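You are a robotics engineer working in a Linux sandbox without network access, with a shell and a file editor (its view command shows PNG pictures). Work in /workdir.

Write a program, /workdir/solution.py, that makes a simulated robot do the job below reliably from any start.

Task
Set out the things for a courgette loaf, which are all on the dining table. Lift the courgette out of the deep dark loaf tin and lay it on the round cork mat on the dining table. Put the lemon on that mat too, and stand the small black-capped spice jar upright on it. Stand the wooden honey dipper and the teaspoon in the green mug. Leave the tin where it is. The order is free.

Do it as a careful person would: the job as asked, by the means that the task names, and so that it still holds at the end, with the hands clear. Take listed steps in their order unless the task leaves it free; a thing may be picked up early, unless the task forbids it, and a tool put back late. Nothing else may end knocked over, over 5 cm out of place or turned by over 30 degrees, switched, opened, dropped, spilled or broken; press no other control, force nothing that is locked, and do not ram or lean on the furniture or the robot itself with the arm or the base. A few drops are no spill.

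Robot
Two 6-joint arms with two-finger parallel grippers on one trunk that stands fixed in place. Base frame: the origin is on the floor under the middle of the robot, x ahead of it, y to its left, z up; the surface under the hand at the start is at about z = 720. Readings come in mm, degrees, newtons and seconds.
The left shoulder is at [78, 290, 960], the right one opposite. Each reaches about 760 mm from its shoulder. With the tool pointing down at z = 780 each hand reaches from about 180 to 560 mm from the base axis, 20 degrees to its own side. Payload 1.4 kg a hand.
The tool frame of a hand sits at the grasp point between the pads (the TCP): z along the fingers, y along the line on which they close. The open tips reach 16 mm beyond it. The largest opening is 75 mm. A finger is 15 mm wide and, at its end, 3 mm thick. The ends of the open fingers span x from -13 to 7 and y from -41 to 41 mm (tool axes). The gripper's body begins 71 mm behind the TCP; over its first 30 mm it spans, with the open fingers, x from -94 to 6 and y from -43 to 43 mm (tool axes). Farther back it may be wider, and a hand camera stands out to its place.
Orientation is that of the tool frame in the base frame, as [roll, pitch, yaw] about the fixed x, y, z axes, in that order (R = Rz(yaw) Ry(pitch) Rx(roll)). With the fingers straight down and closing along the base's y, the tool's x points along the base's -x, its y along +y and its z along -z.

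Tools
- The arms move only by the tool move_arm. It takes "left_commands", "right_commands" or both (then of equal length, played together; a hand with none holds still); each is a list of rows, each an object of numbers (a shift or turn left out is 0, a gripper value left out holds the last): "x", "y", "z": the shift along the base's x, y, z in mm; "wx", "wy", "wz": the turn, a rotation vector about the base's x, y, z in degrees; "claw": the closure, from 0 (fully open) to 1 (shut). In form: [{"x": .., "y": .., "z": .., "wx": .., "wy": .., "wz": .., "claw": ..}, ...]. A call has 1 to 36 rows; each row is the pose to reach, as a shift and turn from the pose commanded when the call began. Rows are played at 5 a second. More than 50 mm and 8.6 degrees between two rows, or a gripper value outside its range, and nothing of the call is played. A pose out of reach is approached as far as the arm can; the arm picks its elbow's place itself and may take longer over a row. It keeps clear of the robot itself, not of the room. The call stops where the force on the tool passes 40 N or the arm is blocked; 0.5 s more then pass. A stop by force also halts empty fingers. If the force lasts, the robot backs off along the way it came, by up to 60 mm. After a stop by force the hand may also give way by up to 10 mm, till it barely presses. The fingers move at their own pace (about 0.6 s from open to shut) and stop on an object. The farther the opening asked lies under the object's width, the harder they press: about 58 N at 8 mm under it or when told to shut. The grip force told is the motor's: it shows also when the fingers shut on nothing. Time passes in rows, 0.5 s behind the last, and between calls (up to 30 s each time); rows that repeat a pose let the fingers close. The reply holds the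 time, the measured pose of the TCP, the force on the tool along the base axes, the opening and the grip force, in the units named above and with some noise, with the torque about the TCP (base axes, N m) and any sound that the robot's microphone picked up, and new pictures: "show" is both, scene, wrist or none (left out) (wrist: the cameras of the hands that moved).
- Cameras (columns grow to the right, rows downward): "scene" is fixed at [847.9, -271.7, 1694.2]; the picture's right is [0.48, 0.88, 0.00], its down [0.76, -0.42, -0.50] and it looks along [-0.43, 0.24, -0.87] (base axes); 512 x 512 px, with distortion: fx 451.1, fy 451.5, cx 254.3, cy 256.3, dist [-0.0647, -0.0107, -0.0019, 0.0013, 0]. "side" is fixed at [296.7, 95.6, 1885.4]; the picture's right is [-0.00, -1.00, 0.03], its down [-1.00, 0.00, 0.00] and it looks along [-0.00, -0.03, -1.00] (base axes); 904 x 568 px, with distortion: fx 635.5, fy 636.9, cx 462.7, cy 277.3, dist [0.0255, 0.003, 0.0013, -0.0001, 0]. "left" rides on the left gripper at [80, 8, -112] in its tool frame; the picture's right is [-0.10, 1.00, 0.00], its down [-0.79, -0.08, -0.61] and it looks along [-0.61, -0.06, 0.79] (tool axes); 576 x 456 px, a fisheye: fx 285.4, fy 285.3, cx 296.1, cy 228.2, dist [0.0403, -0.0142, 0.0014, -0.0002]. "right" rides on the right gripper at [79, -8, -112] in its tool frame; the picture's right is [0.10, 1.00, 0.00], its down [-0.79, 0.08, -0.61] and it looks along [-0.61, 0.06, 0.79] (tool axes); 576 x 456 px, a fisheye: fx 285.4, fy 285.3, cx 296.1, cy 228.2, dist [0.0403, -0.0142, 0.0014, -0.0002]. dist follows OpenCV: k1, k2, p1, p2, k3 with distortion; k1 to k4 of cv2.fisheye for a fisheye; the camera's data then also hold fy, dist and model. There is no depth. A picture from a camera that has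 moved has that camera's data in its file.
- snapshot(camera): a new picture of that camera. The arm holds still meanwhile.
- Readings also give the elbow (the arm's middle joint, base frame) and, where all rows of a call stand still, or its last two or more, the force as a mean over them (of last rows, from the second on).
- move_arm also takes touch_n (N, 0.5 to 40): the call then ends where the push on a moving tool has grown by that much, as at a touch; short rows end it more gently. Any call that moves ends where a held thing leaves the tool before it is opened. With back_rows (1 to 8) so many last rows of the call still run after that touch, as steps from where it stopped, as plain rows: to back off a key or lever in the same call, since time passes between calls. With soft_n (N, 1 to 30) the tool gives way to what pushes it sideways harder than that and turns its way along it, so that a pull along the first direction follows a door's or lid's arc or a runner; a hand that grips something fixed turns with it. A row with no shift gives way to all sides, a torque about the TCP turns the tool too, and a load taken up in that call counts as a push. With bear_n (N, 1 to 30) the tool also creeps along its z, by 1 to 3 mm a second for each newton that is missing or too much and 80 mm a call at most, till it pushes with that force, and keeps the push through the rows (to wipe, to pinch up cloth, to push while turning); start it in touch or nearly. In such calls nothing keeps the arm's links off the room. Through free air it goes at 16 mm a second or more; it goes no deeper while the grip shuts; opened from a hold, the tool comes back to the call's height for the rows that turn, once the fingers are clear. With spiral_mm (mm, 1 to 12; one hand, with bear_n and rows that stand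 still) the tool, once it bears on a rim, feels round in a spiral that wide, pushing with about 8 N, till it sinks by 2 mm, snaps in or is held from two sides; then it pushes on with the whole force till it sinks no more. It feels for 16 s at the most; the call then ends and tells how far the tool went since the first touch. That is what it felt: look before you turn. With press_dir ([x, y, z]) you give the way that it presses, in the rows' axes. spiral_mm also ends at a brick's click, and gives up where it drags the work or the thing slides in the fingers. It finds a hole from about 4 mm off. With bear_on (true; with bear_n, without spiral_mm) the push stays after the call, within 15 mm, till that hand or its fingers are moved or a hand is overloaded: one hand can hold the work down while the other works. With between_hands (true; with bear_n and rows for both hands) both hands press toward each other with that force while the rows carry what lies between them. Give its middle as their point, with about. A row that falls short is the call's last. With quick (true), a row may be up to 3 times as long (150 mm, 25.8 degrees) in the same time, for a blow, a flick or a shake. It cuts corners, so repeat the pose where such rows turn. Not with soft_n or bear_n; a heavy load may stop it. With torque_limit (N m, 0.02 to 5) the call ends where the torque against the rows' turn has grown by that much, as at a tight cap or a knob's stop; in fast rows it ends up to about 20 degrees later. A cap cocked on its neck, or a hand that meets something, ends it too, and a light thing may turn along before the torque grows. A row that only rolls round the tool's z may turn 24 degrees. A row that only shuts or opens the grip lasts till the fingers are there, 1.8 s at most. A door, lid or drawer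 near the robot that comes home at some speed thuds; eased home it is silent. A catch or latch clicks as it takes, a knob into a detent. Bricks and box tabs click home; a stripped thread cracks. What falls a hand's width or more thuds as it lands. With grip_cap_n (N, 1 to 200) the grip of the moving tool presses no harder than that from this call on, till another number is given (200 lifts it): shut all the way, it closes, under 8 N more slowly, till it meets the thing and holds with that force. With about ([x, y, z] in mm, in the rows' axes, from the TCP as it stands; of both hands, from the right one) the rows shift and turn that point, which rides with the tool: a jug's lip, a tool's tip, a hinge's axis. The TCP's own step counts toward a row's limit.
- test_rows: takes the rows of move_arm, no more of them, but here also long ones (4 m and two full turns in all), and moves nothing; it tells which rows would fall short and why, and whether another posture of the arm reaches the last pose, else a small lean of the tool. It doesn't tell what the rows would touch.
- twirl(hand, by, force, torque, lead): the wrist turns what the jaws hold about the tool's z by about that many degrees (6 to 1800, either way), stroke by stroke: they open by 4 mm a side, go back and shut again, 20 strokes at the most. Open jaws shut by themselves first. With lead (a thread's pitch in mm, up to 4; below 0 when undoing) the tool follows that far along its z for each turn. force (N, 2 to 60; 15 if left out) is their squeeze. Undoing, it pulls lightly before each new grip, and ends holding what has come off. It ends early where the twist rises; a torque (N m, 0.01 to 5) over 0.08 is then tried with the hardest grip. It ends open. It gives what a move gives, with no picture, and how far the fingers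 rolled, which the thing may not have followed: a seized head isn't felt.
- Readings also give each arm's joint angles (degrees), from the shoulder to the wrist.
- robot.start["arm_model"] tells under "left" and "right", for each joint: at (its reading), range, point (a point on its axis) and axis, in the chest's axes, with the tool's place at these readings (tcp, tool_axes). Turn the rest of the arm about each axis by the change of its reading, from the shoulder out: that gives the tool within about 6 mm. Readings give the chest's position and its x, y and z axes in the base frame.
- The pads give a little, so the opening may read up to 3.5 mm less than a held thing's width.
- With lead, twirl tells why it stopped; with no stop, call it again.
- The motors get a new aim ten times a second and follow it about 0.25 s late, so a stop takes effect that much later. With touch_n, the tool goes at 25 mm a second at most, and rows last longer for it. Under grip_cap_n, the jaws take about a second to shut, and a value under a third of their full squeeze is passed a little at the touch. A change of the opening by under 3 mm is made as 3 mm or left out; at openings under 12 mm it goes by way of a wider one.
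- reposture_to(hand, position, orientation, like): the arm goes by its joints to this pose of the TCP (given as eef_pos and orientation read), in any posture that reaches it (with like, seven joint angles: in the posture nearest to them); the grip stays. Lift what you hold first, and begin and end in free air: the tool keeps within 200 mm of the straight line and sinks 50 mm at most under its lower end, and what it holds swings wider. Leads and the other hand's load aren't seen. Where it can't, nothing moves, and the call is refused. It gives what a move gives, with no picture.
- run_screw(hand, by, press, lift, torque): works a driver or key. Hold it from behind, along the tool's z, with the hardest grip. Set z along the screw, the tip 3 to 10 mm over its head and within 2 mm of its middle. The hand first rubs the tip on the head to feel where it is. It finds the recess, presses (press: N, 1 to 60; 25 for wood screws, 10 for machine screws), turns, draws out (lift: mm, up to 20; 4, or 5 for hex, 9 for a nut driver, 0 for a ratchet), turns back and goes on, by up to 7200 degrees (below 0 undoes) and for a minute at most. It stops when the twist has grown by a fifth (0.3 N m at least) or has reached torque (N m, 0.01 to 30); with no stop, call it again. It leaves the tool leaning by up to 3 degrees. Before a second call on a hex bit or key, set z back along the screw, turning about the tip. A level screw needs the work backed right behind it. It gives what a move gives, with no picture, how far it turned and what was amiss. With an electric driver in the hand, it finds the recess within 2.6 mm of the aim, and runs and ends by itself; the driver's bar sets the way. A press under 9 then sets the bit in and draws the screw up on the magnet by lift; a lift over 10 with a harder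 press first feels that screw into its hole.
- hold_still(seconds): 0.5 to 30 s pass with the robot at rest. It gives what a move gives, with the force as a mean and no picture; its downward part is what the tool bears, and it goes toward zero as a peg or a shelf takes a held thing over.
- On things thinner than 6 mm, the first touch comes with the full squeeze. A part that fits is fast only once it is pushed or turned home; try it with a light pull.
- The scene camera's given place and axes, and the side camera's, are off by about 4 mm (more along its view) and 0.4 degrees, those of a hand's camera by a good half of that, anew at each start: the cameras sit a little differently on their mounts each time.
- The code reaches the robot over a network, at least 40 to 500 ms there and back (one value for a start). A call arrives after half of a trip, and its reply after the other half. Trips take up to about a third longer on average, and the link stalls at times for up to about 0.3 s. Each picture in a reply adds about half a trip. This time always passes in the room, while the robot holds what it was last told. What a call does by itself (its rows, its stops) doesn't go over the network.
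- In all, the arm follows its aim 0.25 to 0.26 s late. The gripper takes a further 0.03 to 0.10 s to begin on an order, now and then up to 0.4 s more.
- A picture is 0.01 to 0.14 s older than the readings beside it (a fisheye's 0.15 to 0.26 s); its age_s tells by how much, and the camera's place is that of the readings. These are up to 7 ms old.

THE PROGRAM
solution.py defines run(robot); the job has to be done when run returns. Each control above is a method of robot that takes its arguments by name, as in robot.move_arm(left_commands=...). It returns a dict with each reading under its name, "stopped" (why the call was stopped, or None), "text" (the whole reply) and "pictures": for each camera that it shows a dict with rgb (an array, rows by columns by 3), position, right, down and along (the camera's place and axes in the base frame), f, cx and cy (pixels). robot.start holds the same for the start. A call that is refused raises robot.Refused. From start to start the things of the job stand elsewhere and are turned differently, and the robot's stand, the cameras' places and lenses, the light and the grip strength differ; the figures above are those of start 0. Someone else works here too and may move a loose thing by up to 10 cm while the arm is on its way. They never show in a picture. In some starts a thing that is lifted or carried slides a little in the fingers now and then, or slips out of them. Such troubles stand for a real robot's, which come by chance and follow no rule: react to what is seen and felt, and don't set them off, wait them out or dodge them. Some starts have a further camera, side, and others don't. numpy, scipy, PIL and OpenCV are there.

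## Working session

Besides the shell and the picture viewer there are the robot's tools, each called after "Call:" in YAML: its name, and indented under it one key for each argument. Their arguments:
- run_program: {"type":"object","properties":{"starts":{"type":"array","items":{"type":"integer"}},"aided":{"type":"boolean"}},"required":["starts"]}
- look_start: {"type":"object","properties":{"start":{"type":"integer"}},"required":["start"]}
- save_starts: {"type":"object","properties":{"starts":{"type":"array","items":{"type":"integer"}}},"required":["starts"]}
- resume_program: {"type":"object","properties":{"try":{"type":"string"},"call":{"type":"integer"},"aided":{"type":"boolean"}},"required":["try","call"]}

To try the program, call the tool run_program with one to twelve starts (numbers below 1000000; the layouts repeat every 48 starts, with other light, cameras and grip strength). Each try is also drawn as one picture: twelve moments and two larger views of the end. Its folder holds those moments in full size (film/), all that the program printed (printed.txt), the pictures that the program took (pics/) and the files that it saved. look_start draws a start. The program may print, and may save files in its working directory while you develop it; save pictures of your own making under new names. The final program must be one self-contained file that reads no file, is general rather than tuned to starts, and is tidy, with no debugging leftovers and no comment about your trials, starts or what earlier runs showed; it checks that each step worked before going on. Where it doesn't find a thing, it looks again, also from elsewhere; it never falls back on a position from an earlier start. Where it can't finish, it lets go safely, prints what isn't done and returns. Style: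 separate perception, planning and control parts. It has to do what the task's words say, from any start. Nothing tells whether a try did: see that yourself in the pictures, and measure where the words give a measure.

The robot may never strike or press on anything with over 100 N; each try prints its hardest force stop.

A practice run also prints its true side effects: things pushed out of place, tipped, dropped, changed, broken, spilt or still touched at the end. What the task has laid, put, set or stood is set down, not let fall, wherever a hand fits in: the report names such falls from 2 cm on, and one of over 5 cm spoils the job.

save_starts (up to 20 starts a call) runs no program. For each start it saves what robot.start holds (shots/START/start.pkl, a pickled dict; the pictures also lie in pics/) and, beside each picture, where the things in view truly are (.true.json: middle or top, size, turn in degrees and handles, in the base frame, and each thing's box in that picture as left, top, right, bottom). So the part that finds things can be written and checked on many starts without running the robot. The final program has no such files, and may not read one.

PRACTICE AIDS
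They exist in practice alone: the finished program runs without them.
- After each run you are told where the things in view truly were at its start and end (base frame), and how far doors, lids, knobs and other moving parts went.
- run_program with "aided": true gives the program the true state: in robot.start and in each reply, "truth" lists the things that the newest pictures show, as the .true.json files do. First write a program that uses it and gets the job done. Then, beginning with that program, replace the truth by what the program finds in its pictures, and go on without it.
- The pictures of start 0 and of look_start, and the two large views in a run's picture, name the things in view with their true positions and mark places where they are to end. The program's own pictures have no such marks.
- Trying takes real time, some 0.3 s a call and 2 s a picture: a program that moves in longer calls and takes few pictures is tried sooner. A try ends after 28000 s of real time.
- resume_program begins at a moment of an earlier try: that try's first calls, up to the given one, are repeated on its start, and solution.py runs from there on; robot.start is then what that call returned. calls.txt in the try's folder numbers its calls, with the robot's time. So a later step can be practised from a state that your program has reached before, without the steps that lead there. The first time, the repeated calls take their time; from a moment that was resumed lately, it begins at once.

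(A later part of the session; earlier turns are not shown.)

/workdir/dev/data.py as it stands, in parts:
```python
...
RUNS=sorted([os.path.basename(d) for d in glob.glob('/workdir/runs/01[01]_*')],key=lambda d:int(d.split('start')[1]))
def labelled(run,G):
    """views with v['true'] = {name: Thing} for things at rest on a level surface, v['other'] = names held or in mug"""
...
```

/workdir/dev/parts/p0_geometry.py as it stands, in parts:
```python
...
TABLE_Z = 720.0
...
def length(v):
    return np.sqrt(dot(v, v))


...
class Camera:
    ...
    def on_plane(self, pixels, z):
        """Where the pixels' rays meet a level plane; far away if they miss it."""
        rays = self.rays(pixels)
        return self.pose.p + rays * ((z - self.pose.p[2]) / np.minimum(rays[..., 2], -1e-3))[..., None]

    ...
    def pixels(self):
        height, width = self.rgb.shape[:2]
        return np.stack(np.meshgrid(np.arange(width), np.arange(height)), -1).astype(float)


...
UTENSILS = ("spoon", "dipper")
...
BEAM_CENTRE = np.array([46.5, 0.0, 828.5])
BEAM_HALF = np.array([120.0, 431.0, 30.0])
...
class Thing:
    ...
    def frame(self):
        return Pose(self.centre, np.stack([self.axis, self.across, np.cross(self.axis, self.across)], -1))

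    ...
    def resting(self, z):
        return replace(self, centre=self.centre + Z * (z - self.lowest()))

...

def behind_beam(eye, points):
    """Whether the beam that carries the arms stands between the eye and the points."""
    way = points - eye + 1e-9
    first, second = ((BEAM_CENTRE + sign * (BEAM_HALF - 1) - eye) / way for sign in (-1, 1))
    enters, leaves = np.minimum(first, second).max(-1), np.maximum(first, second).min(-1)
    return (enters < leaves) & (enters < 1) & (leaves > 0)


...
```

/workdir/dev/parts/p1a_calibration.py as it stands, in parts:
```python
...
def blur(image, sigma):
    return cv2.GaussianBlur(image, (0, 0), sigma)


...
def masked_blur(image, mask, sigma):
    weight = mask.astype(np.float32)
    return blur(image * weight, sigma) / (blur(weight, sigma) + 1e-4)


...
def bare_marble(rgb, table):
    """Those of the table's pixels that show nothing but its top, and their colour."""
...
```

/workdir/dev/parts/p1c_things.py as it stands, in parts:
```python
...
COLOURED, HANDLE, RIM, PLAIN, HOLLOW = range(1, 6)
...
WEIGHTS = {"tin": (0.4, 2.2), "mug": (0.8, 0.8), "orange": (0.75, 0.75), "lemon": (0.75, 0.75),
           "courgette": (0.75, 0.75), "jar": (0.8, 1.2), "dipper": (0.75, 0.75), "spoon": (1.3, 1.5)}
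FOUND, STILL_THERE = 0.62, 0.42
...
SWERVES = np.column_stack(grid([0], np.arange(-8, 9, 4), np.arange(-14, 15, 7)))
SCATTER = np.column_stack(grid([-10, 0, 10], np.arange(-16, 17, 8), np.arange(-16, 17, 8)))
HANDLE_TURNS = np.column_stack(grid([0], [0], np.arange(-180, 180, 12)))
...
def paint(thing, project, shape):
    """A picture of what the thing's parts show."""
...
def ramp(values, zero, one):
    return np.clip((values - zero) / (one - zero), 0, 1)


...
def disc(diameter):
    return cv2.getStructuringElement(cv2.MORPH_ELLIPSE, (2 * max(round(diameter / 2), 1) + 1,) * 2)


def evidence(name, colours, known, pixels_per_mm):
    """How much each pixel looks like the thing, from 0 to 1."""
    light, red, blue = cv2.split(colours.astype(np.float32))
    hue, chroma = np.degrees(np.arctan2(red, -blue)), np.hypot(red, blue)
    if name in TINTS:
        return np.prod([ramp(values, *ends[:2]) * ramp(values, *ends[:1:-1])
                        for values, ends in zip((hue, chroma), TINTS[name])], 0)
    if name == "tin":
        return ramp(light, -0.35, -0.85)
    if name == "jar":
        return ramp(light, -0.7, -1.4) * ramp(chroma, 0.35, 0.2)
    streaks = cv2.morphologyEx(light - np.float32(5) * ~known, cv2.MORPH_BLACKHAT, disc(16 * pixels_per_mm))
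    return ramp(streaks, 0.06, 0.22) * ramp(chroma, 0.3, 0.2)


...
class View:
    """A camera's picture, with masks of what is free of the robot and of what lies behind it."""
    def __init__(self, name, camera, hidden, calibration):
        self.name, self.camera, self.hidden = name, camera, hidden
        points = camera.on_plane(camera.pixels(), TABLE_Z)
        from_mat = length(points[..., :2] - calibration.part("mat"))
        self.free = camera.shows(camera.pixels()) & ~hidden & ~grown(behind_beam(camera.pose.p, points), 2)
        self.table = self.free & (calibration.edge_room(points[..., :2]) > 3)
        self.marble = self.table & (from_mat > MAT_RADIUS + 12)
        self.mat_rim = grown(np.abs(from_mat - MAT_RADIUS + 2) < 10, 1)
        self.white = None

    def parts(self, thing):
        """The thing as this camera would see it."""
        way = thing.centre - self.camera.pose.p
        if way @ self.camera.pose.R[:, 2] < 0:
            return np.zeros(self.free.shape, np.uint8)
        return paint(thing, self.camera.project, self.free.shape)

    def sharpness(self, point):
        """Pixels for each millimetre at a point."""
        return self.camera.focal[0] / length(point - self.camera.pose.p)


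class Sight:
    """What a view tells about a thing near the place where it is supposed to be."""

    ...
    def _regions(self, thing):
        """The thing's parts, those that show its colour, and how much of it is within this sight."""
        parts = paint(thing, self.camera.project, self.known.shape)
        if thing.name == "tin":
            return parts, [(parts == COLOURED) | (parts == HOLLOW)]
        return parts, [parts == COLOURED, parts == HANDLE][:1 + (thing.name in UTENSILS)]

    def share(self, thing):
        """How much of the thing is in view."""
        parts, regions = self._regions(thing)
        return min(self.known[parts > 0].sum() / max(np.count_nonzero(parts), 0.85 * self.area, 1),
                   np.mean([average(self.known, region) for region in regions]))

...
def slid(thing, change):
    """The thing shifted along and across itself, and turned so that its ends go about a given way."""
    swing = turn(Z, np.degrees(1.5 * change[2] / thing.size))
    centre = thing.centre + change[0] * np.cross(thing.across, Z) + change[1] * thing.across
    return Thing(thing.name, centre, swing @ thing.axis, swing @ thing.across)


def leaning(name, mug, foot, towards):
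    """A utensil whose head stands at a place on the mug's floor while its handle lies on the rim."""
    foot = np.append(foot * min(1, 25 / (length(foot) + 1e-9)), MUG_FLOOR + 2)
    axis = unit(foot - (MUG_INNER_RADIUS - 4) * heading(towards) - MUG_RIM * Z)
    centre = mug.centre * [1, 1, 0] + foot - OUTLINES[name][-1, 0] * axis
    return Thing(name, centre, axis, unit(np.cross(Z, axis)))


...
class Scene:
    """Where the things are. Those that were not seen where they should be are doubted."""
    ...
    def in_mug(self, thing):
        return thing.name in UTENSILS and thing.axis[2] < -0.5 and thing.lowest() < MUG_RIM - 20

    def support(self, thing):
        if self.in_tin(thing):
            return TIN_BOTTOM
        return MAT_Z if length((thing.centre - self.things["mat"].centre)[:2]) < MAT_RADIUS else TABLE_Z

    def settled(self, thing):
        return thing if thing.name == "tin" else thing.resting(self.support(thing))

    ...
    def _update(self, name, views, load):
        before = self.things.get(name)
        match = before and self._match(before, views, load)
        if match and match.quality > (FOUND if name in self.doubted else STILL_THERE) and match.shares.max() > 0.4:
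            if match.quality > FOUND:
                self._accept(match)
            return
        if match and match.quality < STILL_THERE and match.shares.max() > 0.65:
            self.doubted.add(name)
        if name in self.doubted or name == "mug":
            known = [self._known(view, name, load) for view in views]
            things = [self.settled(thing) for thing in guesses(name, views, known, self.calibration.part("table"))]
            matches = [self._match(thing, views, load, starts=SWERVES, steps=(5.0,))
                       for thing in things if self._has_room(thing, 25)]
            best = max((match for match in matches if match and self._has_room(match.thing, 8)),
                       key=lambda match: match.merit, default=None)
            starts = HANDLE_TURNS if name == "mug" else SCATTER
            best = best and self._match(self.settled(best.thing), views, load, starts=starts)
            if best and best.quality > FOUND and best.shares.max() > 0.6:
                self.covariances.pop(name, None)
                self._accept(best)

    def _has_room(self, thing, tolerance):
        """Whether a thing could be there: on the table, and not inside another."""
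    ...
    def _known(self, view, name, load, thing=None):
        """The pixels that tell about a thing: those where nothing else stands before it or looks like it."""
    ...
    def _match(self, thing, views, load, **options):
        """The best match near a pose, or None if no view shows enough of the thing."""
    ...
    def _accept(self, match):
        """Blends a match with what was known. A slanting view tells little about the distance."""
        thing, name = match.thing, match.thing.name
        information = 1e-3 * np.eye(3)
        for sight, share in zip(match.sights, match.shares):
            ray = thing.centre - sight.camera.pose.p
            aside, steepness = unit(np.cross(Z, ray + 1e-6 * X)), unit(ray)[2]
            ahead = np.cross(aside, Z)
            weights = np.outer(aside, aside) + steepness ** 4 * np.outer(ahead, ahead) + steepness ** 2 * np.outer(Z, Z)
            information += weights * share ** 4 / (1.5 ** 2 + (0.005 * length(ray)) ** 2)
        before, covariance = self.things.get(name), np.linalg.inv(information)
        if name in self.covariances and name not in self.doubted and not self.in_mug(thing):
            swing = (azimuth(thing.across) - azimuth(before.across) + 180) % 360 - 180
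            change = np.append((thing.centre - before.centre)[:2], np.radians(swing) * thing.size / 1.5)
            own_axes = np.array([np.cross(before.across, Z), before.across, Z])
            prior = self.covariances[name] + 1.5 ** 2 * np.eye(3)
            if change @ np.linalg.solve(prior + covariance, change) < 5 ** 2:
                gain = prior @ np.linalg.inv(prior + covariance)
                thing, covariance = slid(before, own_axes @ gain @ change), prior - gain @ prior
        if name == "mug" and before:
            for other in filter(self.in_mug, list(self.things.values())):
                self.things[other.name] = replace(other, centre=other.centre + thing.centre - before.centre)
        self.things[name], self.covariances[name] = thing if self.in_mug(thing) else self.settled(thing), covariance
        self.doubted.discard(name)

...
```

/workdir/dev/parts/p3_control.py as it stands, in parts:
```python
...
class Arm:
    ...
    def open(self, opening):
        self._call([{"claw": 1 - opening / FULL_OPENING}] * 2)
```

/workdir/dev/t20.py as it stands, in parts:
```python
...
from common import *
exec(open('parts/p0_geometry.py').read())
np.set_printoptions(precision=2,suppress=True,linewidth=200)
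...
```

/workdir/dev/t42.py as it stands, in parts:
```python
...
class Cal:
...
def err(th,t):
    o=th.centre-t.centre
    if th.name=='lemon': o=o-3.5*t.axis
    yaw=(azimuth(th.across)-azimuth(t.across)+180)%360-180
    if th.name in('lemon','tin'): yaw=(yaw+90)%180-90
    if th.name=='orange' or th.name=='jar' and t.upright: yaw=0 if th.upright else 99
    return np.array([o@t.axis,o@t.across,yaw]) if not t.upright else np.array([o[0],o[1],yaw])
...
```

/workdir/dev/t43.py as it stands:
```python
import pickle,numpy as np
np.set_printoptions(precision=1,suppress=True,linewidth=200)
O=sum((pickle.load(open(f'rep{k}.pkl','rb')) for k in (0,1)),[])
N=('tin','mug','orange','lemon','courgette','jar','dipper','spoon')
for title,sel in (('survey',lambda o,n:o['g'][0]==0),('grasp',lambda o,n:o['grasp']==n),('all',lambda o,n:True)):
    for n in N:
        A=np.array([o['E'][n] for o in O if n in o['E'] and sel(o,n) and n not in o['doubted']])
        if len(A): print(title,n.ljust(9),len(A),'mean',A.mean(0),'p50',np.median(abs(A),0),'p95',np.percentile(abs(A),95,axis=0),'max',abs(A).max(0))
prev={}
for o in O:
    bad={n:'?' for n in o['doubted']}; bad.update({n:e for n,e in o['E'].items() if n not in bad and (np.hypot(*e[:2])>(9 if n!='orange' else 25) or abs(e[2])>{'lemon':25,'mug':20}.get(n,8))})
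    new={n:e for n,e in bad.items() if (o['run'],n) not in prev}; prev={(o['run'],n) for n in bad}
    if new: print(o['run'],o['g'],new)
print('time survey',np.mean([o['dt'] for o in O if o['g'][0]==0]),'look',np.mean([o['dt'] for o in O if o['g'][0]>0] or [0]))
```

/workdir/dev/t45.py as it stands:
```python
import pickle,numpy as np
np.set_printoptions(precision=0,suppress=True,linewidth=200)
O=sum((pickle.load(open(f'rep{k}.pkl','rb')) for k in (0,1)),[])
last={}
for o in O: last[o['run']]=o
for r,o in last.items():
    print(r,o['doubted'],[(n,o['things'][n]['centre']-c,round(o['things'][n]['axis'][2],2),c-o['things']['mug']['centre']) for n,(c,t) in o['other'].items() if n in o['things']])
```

View /workdir/dev/a.png

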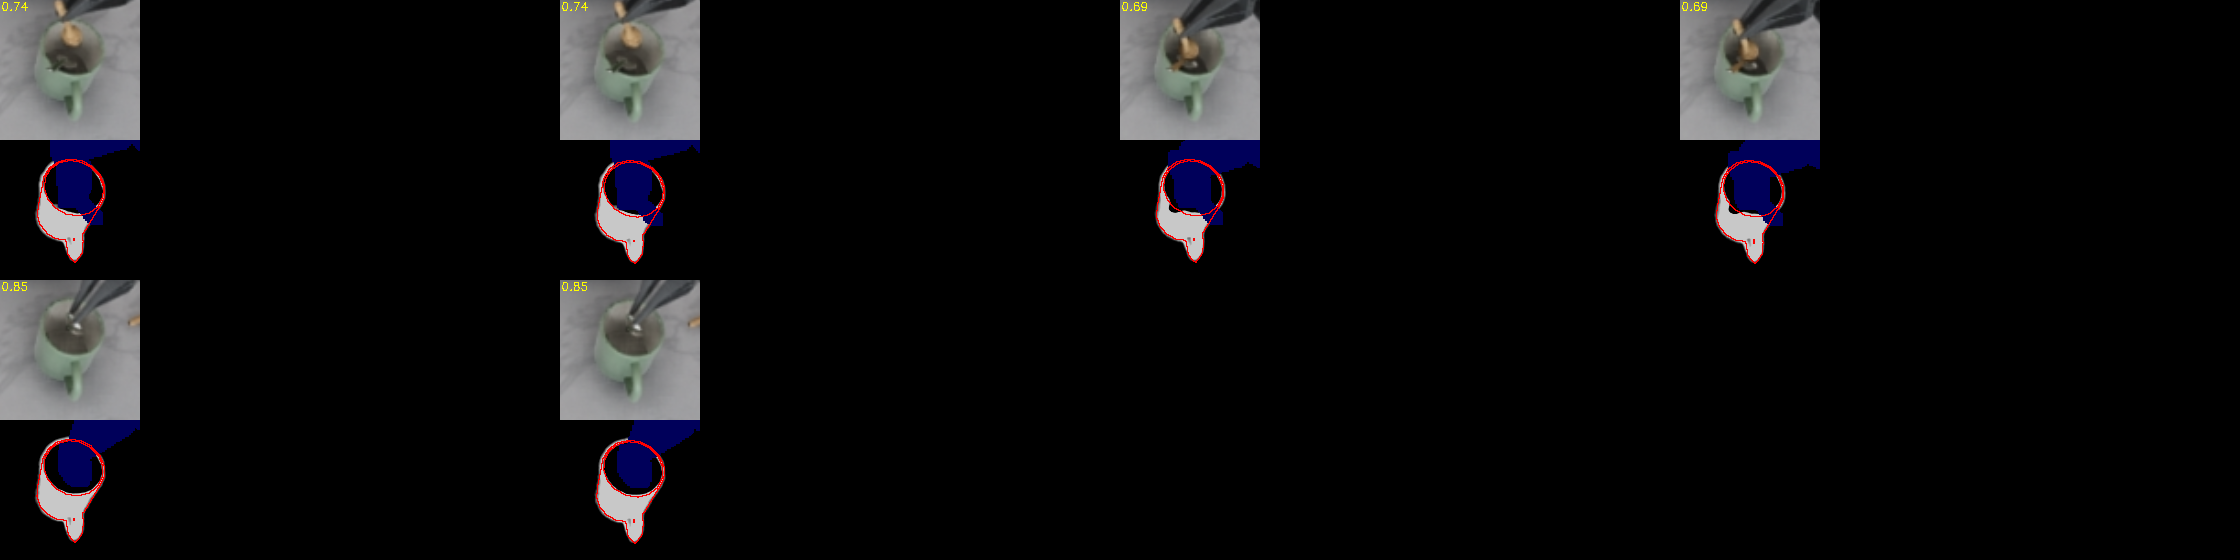

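```bash
cd /workdir/dev; cat > t46.py <<'E'
# spoon evidence variants in close views
import sys; A=sys.argv[1:]; sys.argv=sys.argv[:1]; __name__='x'
exec(open('t42.py').read())
base=evidence; D=[]; rng=np.random.default_rng(0)
for run in RUNS:
    V=labelled(run,globals())
    for i,v in enumerate(V):
        if v['held'] or v['name']=='scene' or 'spoon' not in v['true'] or 'spoon' not in v['listed']: continue
        cal=Cal(); cal.v=v; th=v['true']['spoon']
        if length(th.centre-v['p'])>250: continue
        view=View(v['name'],v['cam'],v['hid'],cal); sc=Scene(cal); sc.things=dict(v['true']); sc.doubted=set()
        view.white=bare_marble(v['cam'].rgb,view.marble&(sum(view.parts(t) for n,t in sc.things.items() if n!='mat')==0))[1]
        D.append((run,i,view,th,slid(th,rng.normal(size=3)*2.5),sc._known(view,'spoon',None,th)))
def mk(kb,lo,hi,top,kt):
    def ev(name,colours,known,ppm):
        light,red,blue=cv2.split(colours.astype(np.float32)); chroma=np.hypot(red,blue)
        s=cv2.morphologyEx(light-np.float32(5)*~known,cv2.MORPH_BLACKHAT,disc(kb*ppm))
        if top: s=np.maximum(s,top*cv2.morphologyEx(light+np.float32(5)*~known,cv2.MORPH_TOPHAT,disc(kt*ppm)))
        return ramp(s,lo,hi)*ramp(chroma,.3,.2)
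    return ev
def mk2(lo,hi,sg):
    def ev(name,colours,known,ppm):
        light,red,blue=cv2.split(colours.astype(np.float32)); chroma=np.hypot(red,blue)
        s=blur(np.abs(light-masked_blur(light,known,sg*ppm))*known,1.0*ppm)
        return ramp(s,lo,hi)*ramp(chroma,.3,.2)
    return ev
VAR={'base':(base,(1.3,1.5)),'edge':(base,(.6,3)),'top':(mk(16,.06,.22,1,10),(1.3,1.5)),'top2':(mk(16,.06,.22,2,10),(1.3,1.5)),'hi':(mk(16,.1,.4,2,10),(1.3,1.5)),'small':(mk(9,.05,.25,2,9),(1.3,1.5)),
 'busy':(mk2(.02,.08,2),(1.3,1.5)),'busy3':(mk2(.025,.12,3),(1.3,1.5)),'busyE':(mk2(.02,.08,2),(.8,2.5)),'top2E':(mk(16,.06,.22,2,10),(.7,2.7))}
for k in list(VAR)[int(A[0])::2]:
    evidence,WEIGHTS['spoon']=VAR[k]; E=[]
    for run,i,view,th,st,known in D:
        s=Sight(view,st,known)
        if s.share(st)<.6: continue
        m=fit([s],lambda c:slid(st,c)); e=err(m.thing,th); E.append([*e,e[1]-18*np.radians(e[2]),m.quality])
    E=np.array(E); print(k.ljust(6),len(E),'mean',E.mean(0)[:4],'sd',E.std(0)[:4],'max',abs(E).max(0)[:4],'q',np.percentile(E[:,4],[0,5,50])*100)
E
export OMP_NUM_THREADS=1; python3 t46.py 0 & python3 t46.py 1; wait
```

```text
base   69 mean [-0.2 -1.1  0.1 -1.1] sd [3.  2.  1.7 2.2] max [9.2 5.3 6.7 7.2] q [ 41.2  69.  101.2]
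top    69 mean [ 0.2 -0.2  0.1 -0.2] sd [2.9 1.5 1.3 1.5] max [8.5 5.  3.8 5. ] q [ 59.   83.8 115.4]
hi     69 mean [ 0.3 -0.1 -0.  -0.1] sd [2.6 1.4 1.2 1.5] max [7.  3.8 5.3 4. ] q [ 56.3  89.6 122.5]
busy   69 mean [0.9 0.2 0.3 0.1] sd [3.1 1.4 1.2 1.5] max [13.7  3.7  5.6  4.3] q [ 83.3  91.9 105.4]
busyE  69 mean [ 0.8  0.1  0.2 -0. ] sd [2.9 1.6 1.2 1.7] max [9.3 4.9 4.  5.1] q [ 56.4  90.3 107.6]
edge   69 mean [ 0.2 -0.8  0.5 -1. ] sd [3.7 1.9 1.8 2. ] max [12.7  5.7  7.9  6.3] q [ 65.9  80.8 106. ]
top2   69 mean [-0.  -0.1  0.1 -0.2] sd [2.6 1.4 1.3 1.5] max [7.  4.5 5.6 4.6] q [ 87.7  95.7 118.5]
small  69 mean [0.2 0.1 0.1 0. ] sd [2.5 1.4 1.2 1.5] max [7.7 4.  5.3 4.2] q [ 86.8 100.9 126.4]
busy3  69 mean [1.  0.2 0.4 0.1] sd [3.3 1.4 1.4 1.4] max [14.7  4.1  6.2  4. ] q [77.8 81.1 96.8]
top2E  69 mean [ 0.1 -0.2  0.  -0.2] sd [3.7 1.4 1.5 1.5] max [11.3  3.6  5.4  4. ] q [ 70.7  90.7 114.7]
```

```bash
cd /workdir/dev; python3 - <<'E'
def edit(p,pairs):
    s=open(p).read()
    for a,b in pairs:
        assert s.count(a)==1,(s.count(a),a)
        s=s.replace(a,b)
    open(p,'w').write(s)
edit('parts/p0_geometry.py',[('''def behind_beam(eye, points):
    """Whether the beam that carries the arms stands between the eye and the points."""
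    way = points - eye + 1e-9
    first, second = ((BEAM_CENTRE + sign * (BEAM_HALF - 1) - eye) / way for sign in (-1, 1))
    enters, leaves = np.minimum(first, second).max(-1), np.maximum(first, second).min(-1)
    return (enters < leaves) & (enters < 1) & (leaves > 0)
''','''def behind_box(eye, points, centre, half):
    """Whether a box stands between the eye and the points."""
    way = points - eye + 1e-9
    first, second = ((centre + sign * half - eye) / way for sign in (-1, 1))
    enters, leaves = np.minimum(first, second).max(-1), np.maximum(first, second).min(-1)
    return (enters < leaves) & (enters < 1) & (leaves > 0)


def behind_beam(eye, points):
    return behind_box(eye, points, BEAM_CENTRE, BEAM_HALF - 1)
''')])
edit('parts/p1c_things.py',[
('''    streaks = cv2.morphologyEx(light - np.float32(5) * ~known, cv2.MORPH_BLACKHAT, disc(16 * pixels_per_mm))
    return ramp(streaks, 0.06, 0.22) * ramp(chroma, 0.3, 0.2)
''','''    dark, bright = (cv2.morphologyEx(sign * light - np.float32(5) * ~known, cv2.MORPH_BLACKHAT, disc(10 * pixels_per_mm))
                    for sign in (1, -1))
    return ramp(np.maximum(dark, 2 * bright), 0.05, 0.25) * ramp(chroma, 0.3, 0.2)
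'''),
('"spoon": (1.3, 1.5)','"spoon": (1.15, 1.35)'),
('''        points = camera.on_plane(camera.pixels(), TABLE_Z)
        from_mat''','''        self.points = points = camera.on_plane(camera.pixels(), TABLE_Z)
        from_mat'''),
('''        self.white = None

    def parts(self, thing):
        """The thing as this camera would see it."""
        way = thing.centre - self.camera.pose.p
        if way @ self.camera.pose.R[:, 2] < 0:
            return np.zeros(self.free.shape, np.uint8)
        return paint(thing, self.camera.project, self.free.shape)
''','''        self.white = None
        self.painted = {}

    def parts(self, thing):
        """The thing as this camera would see it. The tin may reach round the camera, so it is traced."""
        key = thing.name, *thing.centre, *thing.axis
        if key not in self.painted:
            if thing.name == "tin":
                eye, points = ((p - thing.centre) @ thing.frame().R for p in (self.camera.pose.p, self.points))
                walls, rim, hollow = (behind_box(eye, points, z * Z, np.array(half)) for z, half in (
                    (0, (112, 51, 35)), (22, (124, 61, 13)), (35, (115, 54, 0.1))))
                self.painted[key] = np.where(hollow, HOLLOW, (walls | rim) * COLOURED)
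            elif (thing.centre - self.camera.pose.p) @ self.camera.pose.R[:, 2] > 0:
                self.painted[key] = paint(thing, self.camera.project, self.free.shape)
        return self.painted.get(key, np.zeros(self.free.shape, np.uint8))
'''),
('''            matches = [self._match(thing, views, load, starts=SWERVES, steps=(5.0,))
                       for thing in things if self._has_room(thing, 25)]
            best = max((match for match in matches if match and self._has_room(match.thing, 8)),
                       key=lambda match: match.merit, default=None)
            starts = HANDLE_TURNS if name == "mug" else SCATTER
            best = best and self._match(self.settled(best.thing), views, load, starts=starts)
''','''            if name in UTENSILS and "mug" in self.things:
                things.append(leaning(name, self.things["mug"], np.zeros(2), 0.0))
            matches = [self._match(thing, views, load, starts=SWERVES, steps=(5.0,))
                       for thing in things if self._has_room(thing, 25)]
            best = max((match for match in matches if match and self._has_room(match.thing, 8)),
                       key=lambda match: match.merit, default=None)
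            starts = HANDLE_TURNS if name == "mug" else SCATTER
            best = best and self._match(self.settled(best.thing), views, load, starts=starts)
'''),
('''        if thing.name == "tin":
            return True
        along''','''        if thing.name == "tin" or self.in_mug(thing):
            return True
        along'''),
('''        return thing if thing.name == "tin" else thing.resting(self.support(thing))''','''        return thing if thing.name == "tin" or self.in_mug(thing) else thing.resting(self.support(thing))'''),
('thing if self.in_mug(thing) else self.settled(thing), covariance','self.settled(thing), covariance'),
('share ** 4 / (1.5 ** 2 + (0.005 * length(ray)) ** 2)','share ** 3 / (1.5 ** 2 + (0.003 * length(ray)) ** 2)'),
('change) < 5 ** 2','change) < 4 ** 2'),
])
E
export OMP_NUM_THREADS=1; time (python3 t42.py 0 999 & python3 t42.py 1 999; wait); python3 t43.py; python3 t45.py | sed 's/array//g;s/np.float64//g'
```

```text
survey tin       20 mean [ 1.2 -0.2 -0.2] p50 [1.1 0.4 0.3] p95 [2.7 1.5 0.7] max [5.6 3.3 1.2]
survey mug       20 mean [-0.3 -1.4  0. ] p50 [1.1 1.6 0.5] p95 [1.9 3.7 1. ] max [2.  4.4 1.3]
survey orange    20 mean [-0.6 -0.5  0. ] p50 [0.8 0.7 0. ] p95 [2.1 1.9 0. ] max [2.8 2.1 0. ]
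survey lemon     20 mean [ 0.1 -0.  -0.9] p50 [1.6 1.5 2.5] p95 [3.1 2.5 6.4] max [3.1 2.7 9.7]
survey courgette 20 mean [ 0.9  1.3 -0.4] p50 [1.1 1.2 0.5] p95 [3.4 2.  1. ] max [4.5 2.5 1.2]
survey jar       20 mean [-0.7 -0.7  0. ] p50 [0.9 0.7 0. ] p95 [1.6 1.7 0. ] max [2.1 1.8 0. ]
survey dipper    20 mean [0.1 0.4 0.4] p50 [2.4 1.1 0.4] p95 [4.3 3.4 1.3] max [4.6 6.5 1.4]
survey spoon     20 mean [-0.6  0.1  0.1] p50 [1.  0.5 0.5] p95 [3.6 1.2 1. ] max [5.2 1.6 1.5]
grasp lemon     20 mean [ 0.1 -0.3 -1.8] p50 [1.  1.2 2.3] p95 [2.2 2.4 5.7] max [3.  2.7 9.1]
grasp courgette 20 mean [ 0.7  2.9 -0.4] p50 [0.6 2.6 0.4] p95 [2.2 4.8 0.7] max [2.5 7.8 1.2]
grasp jar       20 mean [ 0.7 -1.   0. ] p50 [0.6 1.  0. ] p95 [1.5 2.2 0. ] max [1.7 2.4 0. ]
grasp dipper    18 mean [ 0.4 -0.3  0.3] p50 [1.4 1.  0.5] p95 [3.6 1.8 0.9] max [3.6 2.9 1.2]
grasp spoon     19 mean [-0.3 -0.1  0.2] p50 [0.9 1.  0.7] p95 [4.4 2.4 1.2] max [8.5 2.9 1.2]
all tin       705 mean [ 0.5 -1.3 -0.1] p50 [1.  1.4 0.3] p95 [2.6 5.  0.8] max [5.7 7.  3.3]
all mug       705 mean [ 1.1 -0.9  0.6] p50 [1.1 0.9 0.7] p95 [2.7 3.4 2.9] max [9.1 5.2 5. ]
all orange    705 mean [ 0.6 -0.1  0. ] p50 [0.9 0.4 0. ] p95 [2.  1.7 0. ] max [2.8 2.3 0. ]
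all lemon     649 mean [ 0.1 -0.1 -1.7] p50 [1.3 1.7 3.2] p95 [3.8 4.1 7.8] max [ 6.3  4.9 13.4]
all courgette 649 mean [-1.4  0.5 -0.1] p50 [1.3 0.9 0.6] p95 [3.6 2.7 1.8] max [18.   7.8  3.6]
all jar       649 mean [ 0.4 -0.5  0. ] p50 [0.6 0.6 0. ] p95 [1.4 1.7 0. ] max [2.1 2.4 0. ]
all dipper    597 mean [ 0.6 -0.2  0.4] p50 [1.6 1.1 0.4] p95 [4.8 3.1 1.2] max [5.1 6.6 3.1]
all spoon     474 mean [-0.2 -0.   0.3] p50 [0.7 0.6 0.7] p95 [2.9 2.  1.9] max [  8.5   2.9 175. ]
010_start5 [32] {'courgette': array([-18. ,  -2.1,  -3.6])}
010_start11 [56, 57] {'dipper': '?'}
011_start13 [37, 38] {'spoon': '?'}
010_start4 [56, 57] {'dipper': '?'}
010_start12 [36] {'spoon': array([ -5.4,  -1.8, 175. ])}
011_start14 [54, 55] {'mug': array([ 8.5, -4.7,  2.3])}
011_start22 [56] {'dipper': '?'}
time survey 16.833028864860534 look 0.46493129312557024
010_start1 set() [('dipper', ([2., 3., 1.]), (-0.93), ([11., 19., 28.]))]
011_start3 set() [('spoon', ([ 4., -2.,  3.]), (-0.88), ([14., -9., 23.]))]
010_start5 set() [('dipper', ([ 0., -6.,  0.]), (-0.87), ([ 12., -11.,  25.])), ('spoon', ([10.,  4.,  2.]), (-0.85), ([ -0., -21.,  22.]))]
010_start8 set() [('dipper', ([ 3.,  6., -0.]), (-0.82), ([-9.,  8., 22.])), ('spoon', ([-0., -6.,  2.]), (-0.82), ([15.,  7., 20.]))]
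010_start11 {'dipper'} [('spoon', ([10., -4.,  9.]), (-0.89), ([ 8., -7., 17.]))]
011_start13 {'spoon'} [('dipper', ([ 6.,  3., -0.]), (-0.91), ([ 14., -15.,  28.])), ('spoon', ([-109.,  117.,  720.]), (0.0), ([-304., -218., -757.]))]
011_start15 set() [('dipper', ([ 4.,  1., -0.]), (-0.87), ([12., 12., 25.])), ('spoon', ([3., 1., 3.]), (-0.89), ([ 16., -11.,  23.]))]
011_start17 set() [('dipper', ([-12., -11.,   2.]), (-0.87), ([ 9., -9., 23.])), ('spoon', ([ 1., -0.,  4.]), (-0.94), ([ 21., -12.,  26.]))]
011_start19 set() [('dipper', ([ 16.,  -3., -11.]), (-0.85), ([-2., 15., 35.])), ('spoon', ([ 8., -2.,  8.]), (-0.89), ([10., -9., 18.]))]
011_start21 set() [('dipper', ([-3., -8.,  2.]), (-0.87), ([ -0., -12.,  23.])), ('spoon', ([ 2., -2.,  5.]), (-0.89), ([17., -8., 21.]))]
010_start2 set() [('dipper', ([ 4., 13.,  2.]), (-0.86), ([ 7.,  2., 22.])), ('spoon', ([-4., 10., -5.]), (-0.85), ([ 20., -19.,  29.]))]
010_start4 {'dipper'} [('spoon', ([ -3., -15.,   7.]), (-0.93), ([14., -8., 22.]))]
011_start6 set() [('dipper', ([0., 7., 1.]), (-0.85), ([ 5., 11., 23.])), ('spoon', ([ 3., -4.,  6.]), (-0.91), ([ 13., -12.,  22.]))]
010_start9 set() [('dipper', ([-4., 13.,  4.]), (-0.85), ([11.,  3., 19.])), ('spoon', ([-2.,  0.,  0.]), (-0.87), ([22., -1., 25.]))]
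010_start12 set() []
011_start14 set() [('dipper', ([ 13., -21.,  -1.]), (-0.86), ([-1.,  7., 25.])), ('spoon', ([12., -5.,  4.]), (-0.85), ([ 4., -3., 19.]))]
011_start16 set() [('dipper', ([ 1., -9.,  1.]), (-0.87), ([-12.,  -9.,  24.])), ('spoon', ([  2., -10.,   4.]), (-0.88), ([16., -0., 21.]))]
011_start18 set() [('dipper', ([18., -8.,  2.]), (-0.87), ([-10., -10.,  23.])), ('spoon', ([ 7., -2.,  8.]), (-0.89), ([14.,  2., 18.]))]
011_start20 set() [('dipper', ([ 1., -8.,  2.]), (-0.84), ([ 4., -8., 21.])), ('spoon', ([1., 1., 1.]), (-0.88), ([ 17., -11.,  24.]))]
011_start22 {'dipper'} [('dipper', ([3., 7., 1.]), (-0.84), ([-2., 11., 22.])), ('spoon', ([ 4., -4.,  4.]), (-0.91), ([ 14., -11.,  24.]))]
real	6m7.960s
user	12m0.179s
sys	0m3.548s
```

```bash
cd /workdir/dev; cat build.sh; wc -l parts/*
```

```text
#!/bin/bash
# usage: build.sh stub|dev|final
cd /workdir/dev/parts
case $1 in
 stub) cat p0_geometry.py p1a_calibration.py p1b_masks.py p1c_stub.py p2_planning.py p3_control.py p4_job.py z_log.py;;
 dev) cat p0_geometry.py p1a_calibration.py p1b_masks.py p1c_things.py p2_planning.py p3_control.py p4_job.py z_log.py;;
 final) cat p0_geometry.py p1a_calibration.py p1b_masks.py p1c_things.py p2_planning.py p3_control.py p4_job.py;;
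esac > /workdir/solution.py
python3 -m py_compile /workdir/solution.py && wc /workdir/solution.py
   455 parts/p0_geometry.py
   317 parts/p1a_calibration.py
    33 parts/p1b_masks.py
    70 parts/p1c_stub.py
   446 parts/p1c_things.py
   394 parts/p2_planning.py
   143 parts/p3_control.py
   203 parts/p4_job.py
   124 parts/z_log.py
  2185 total
```

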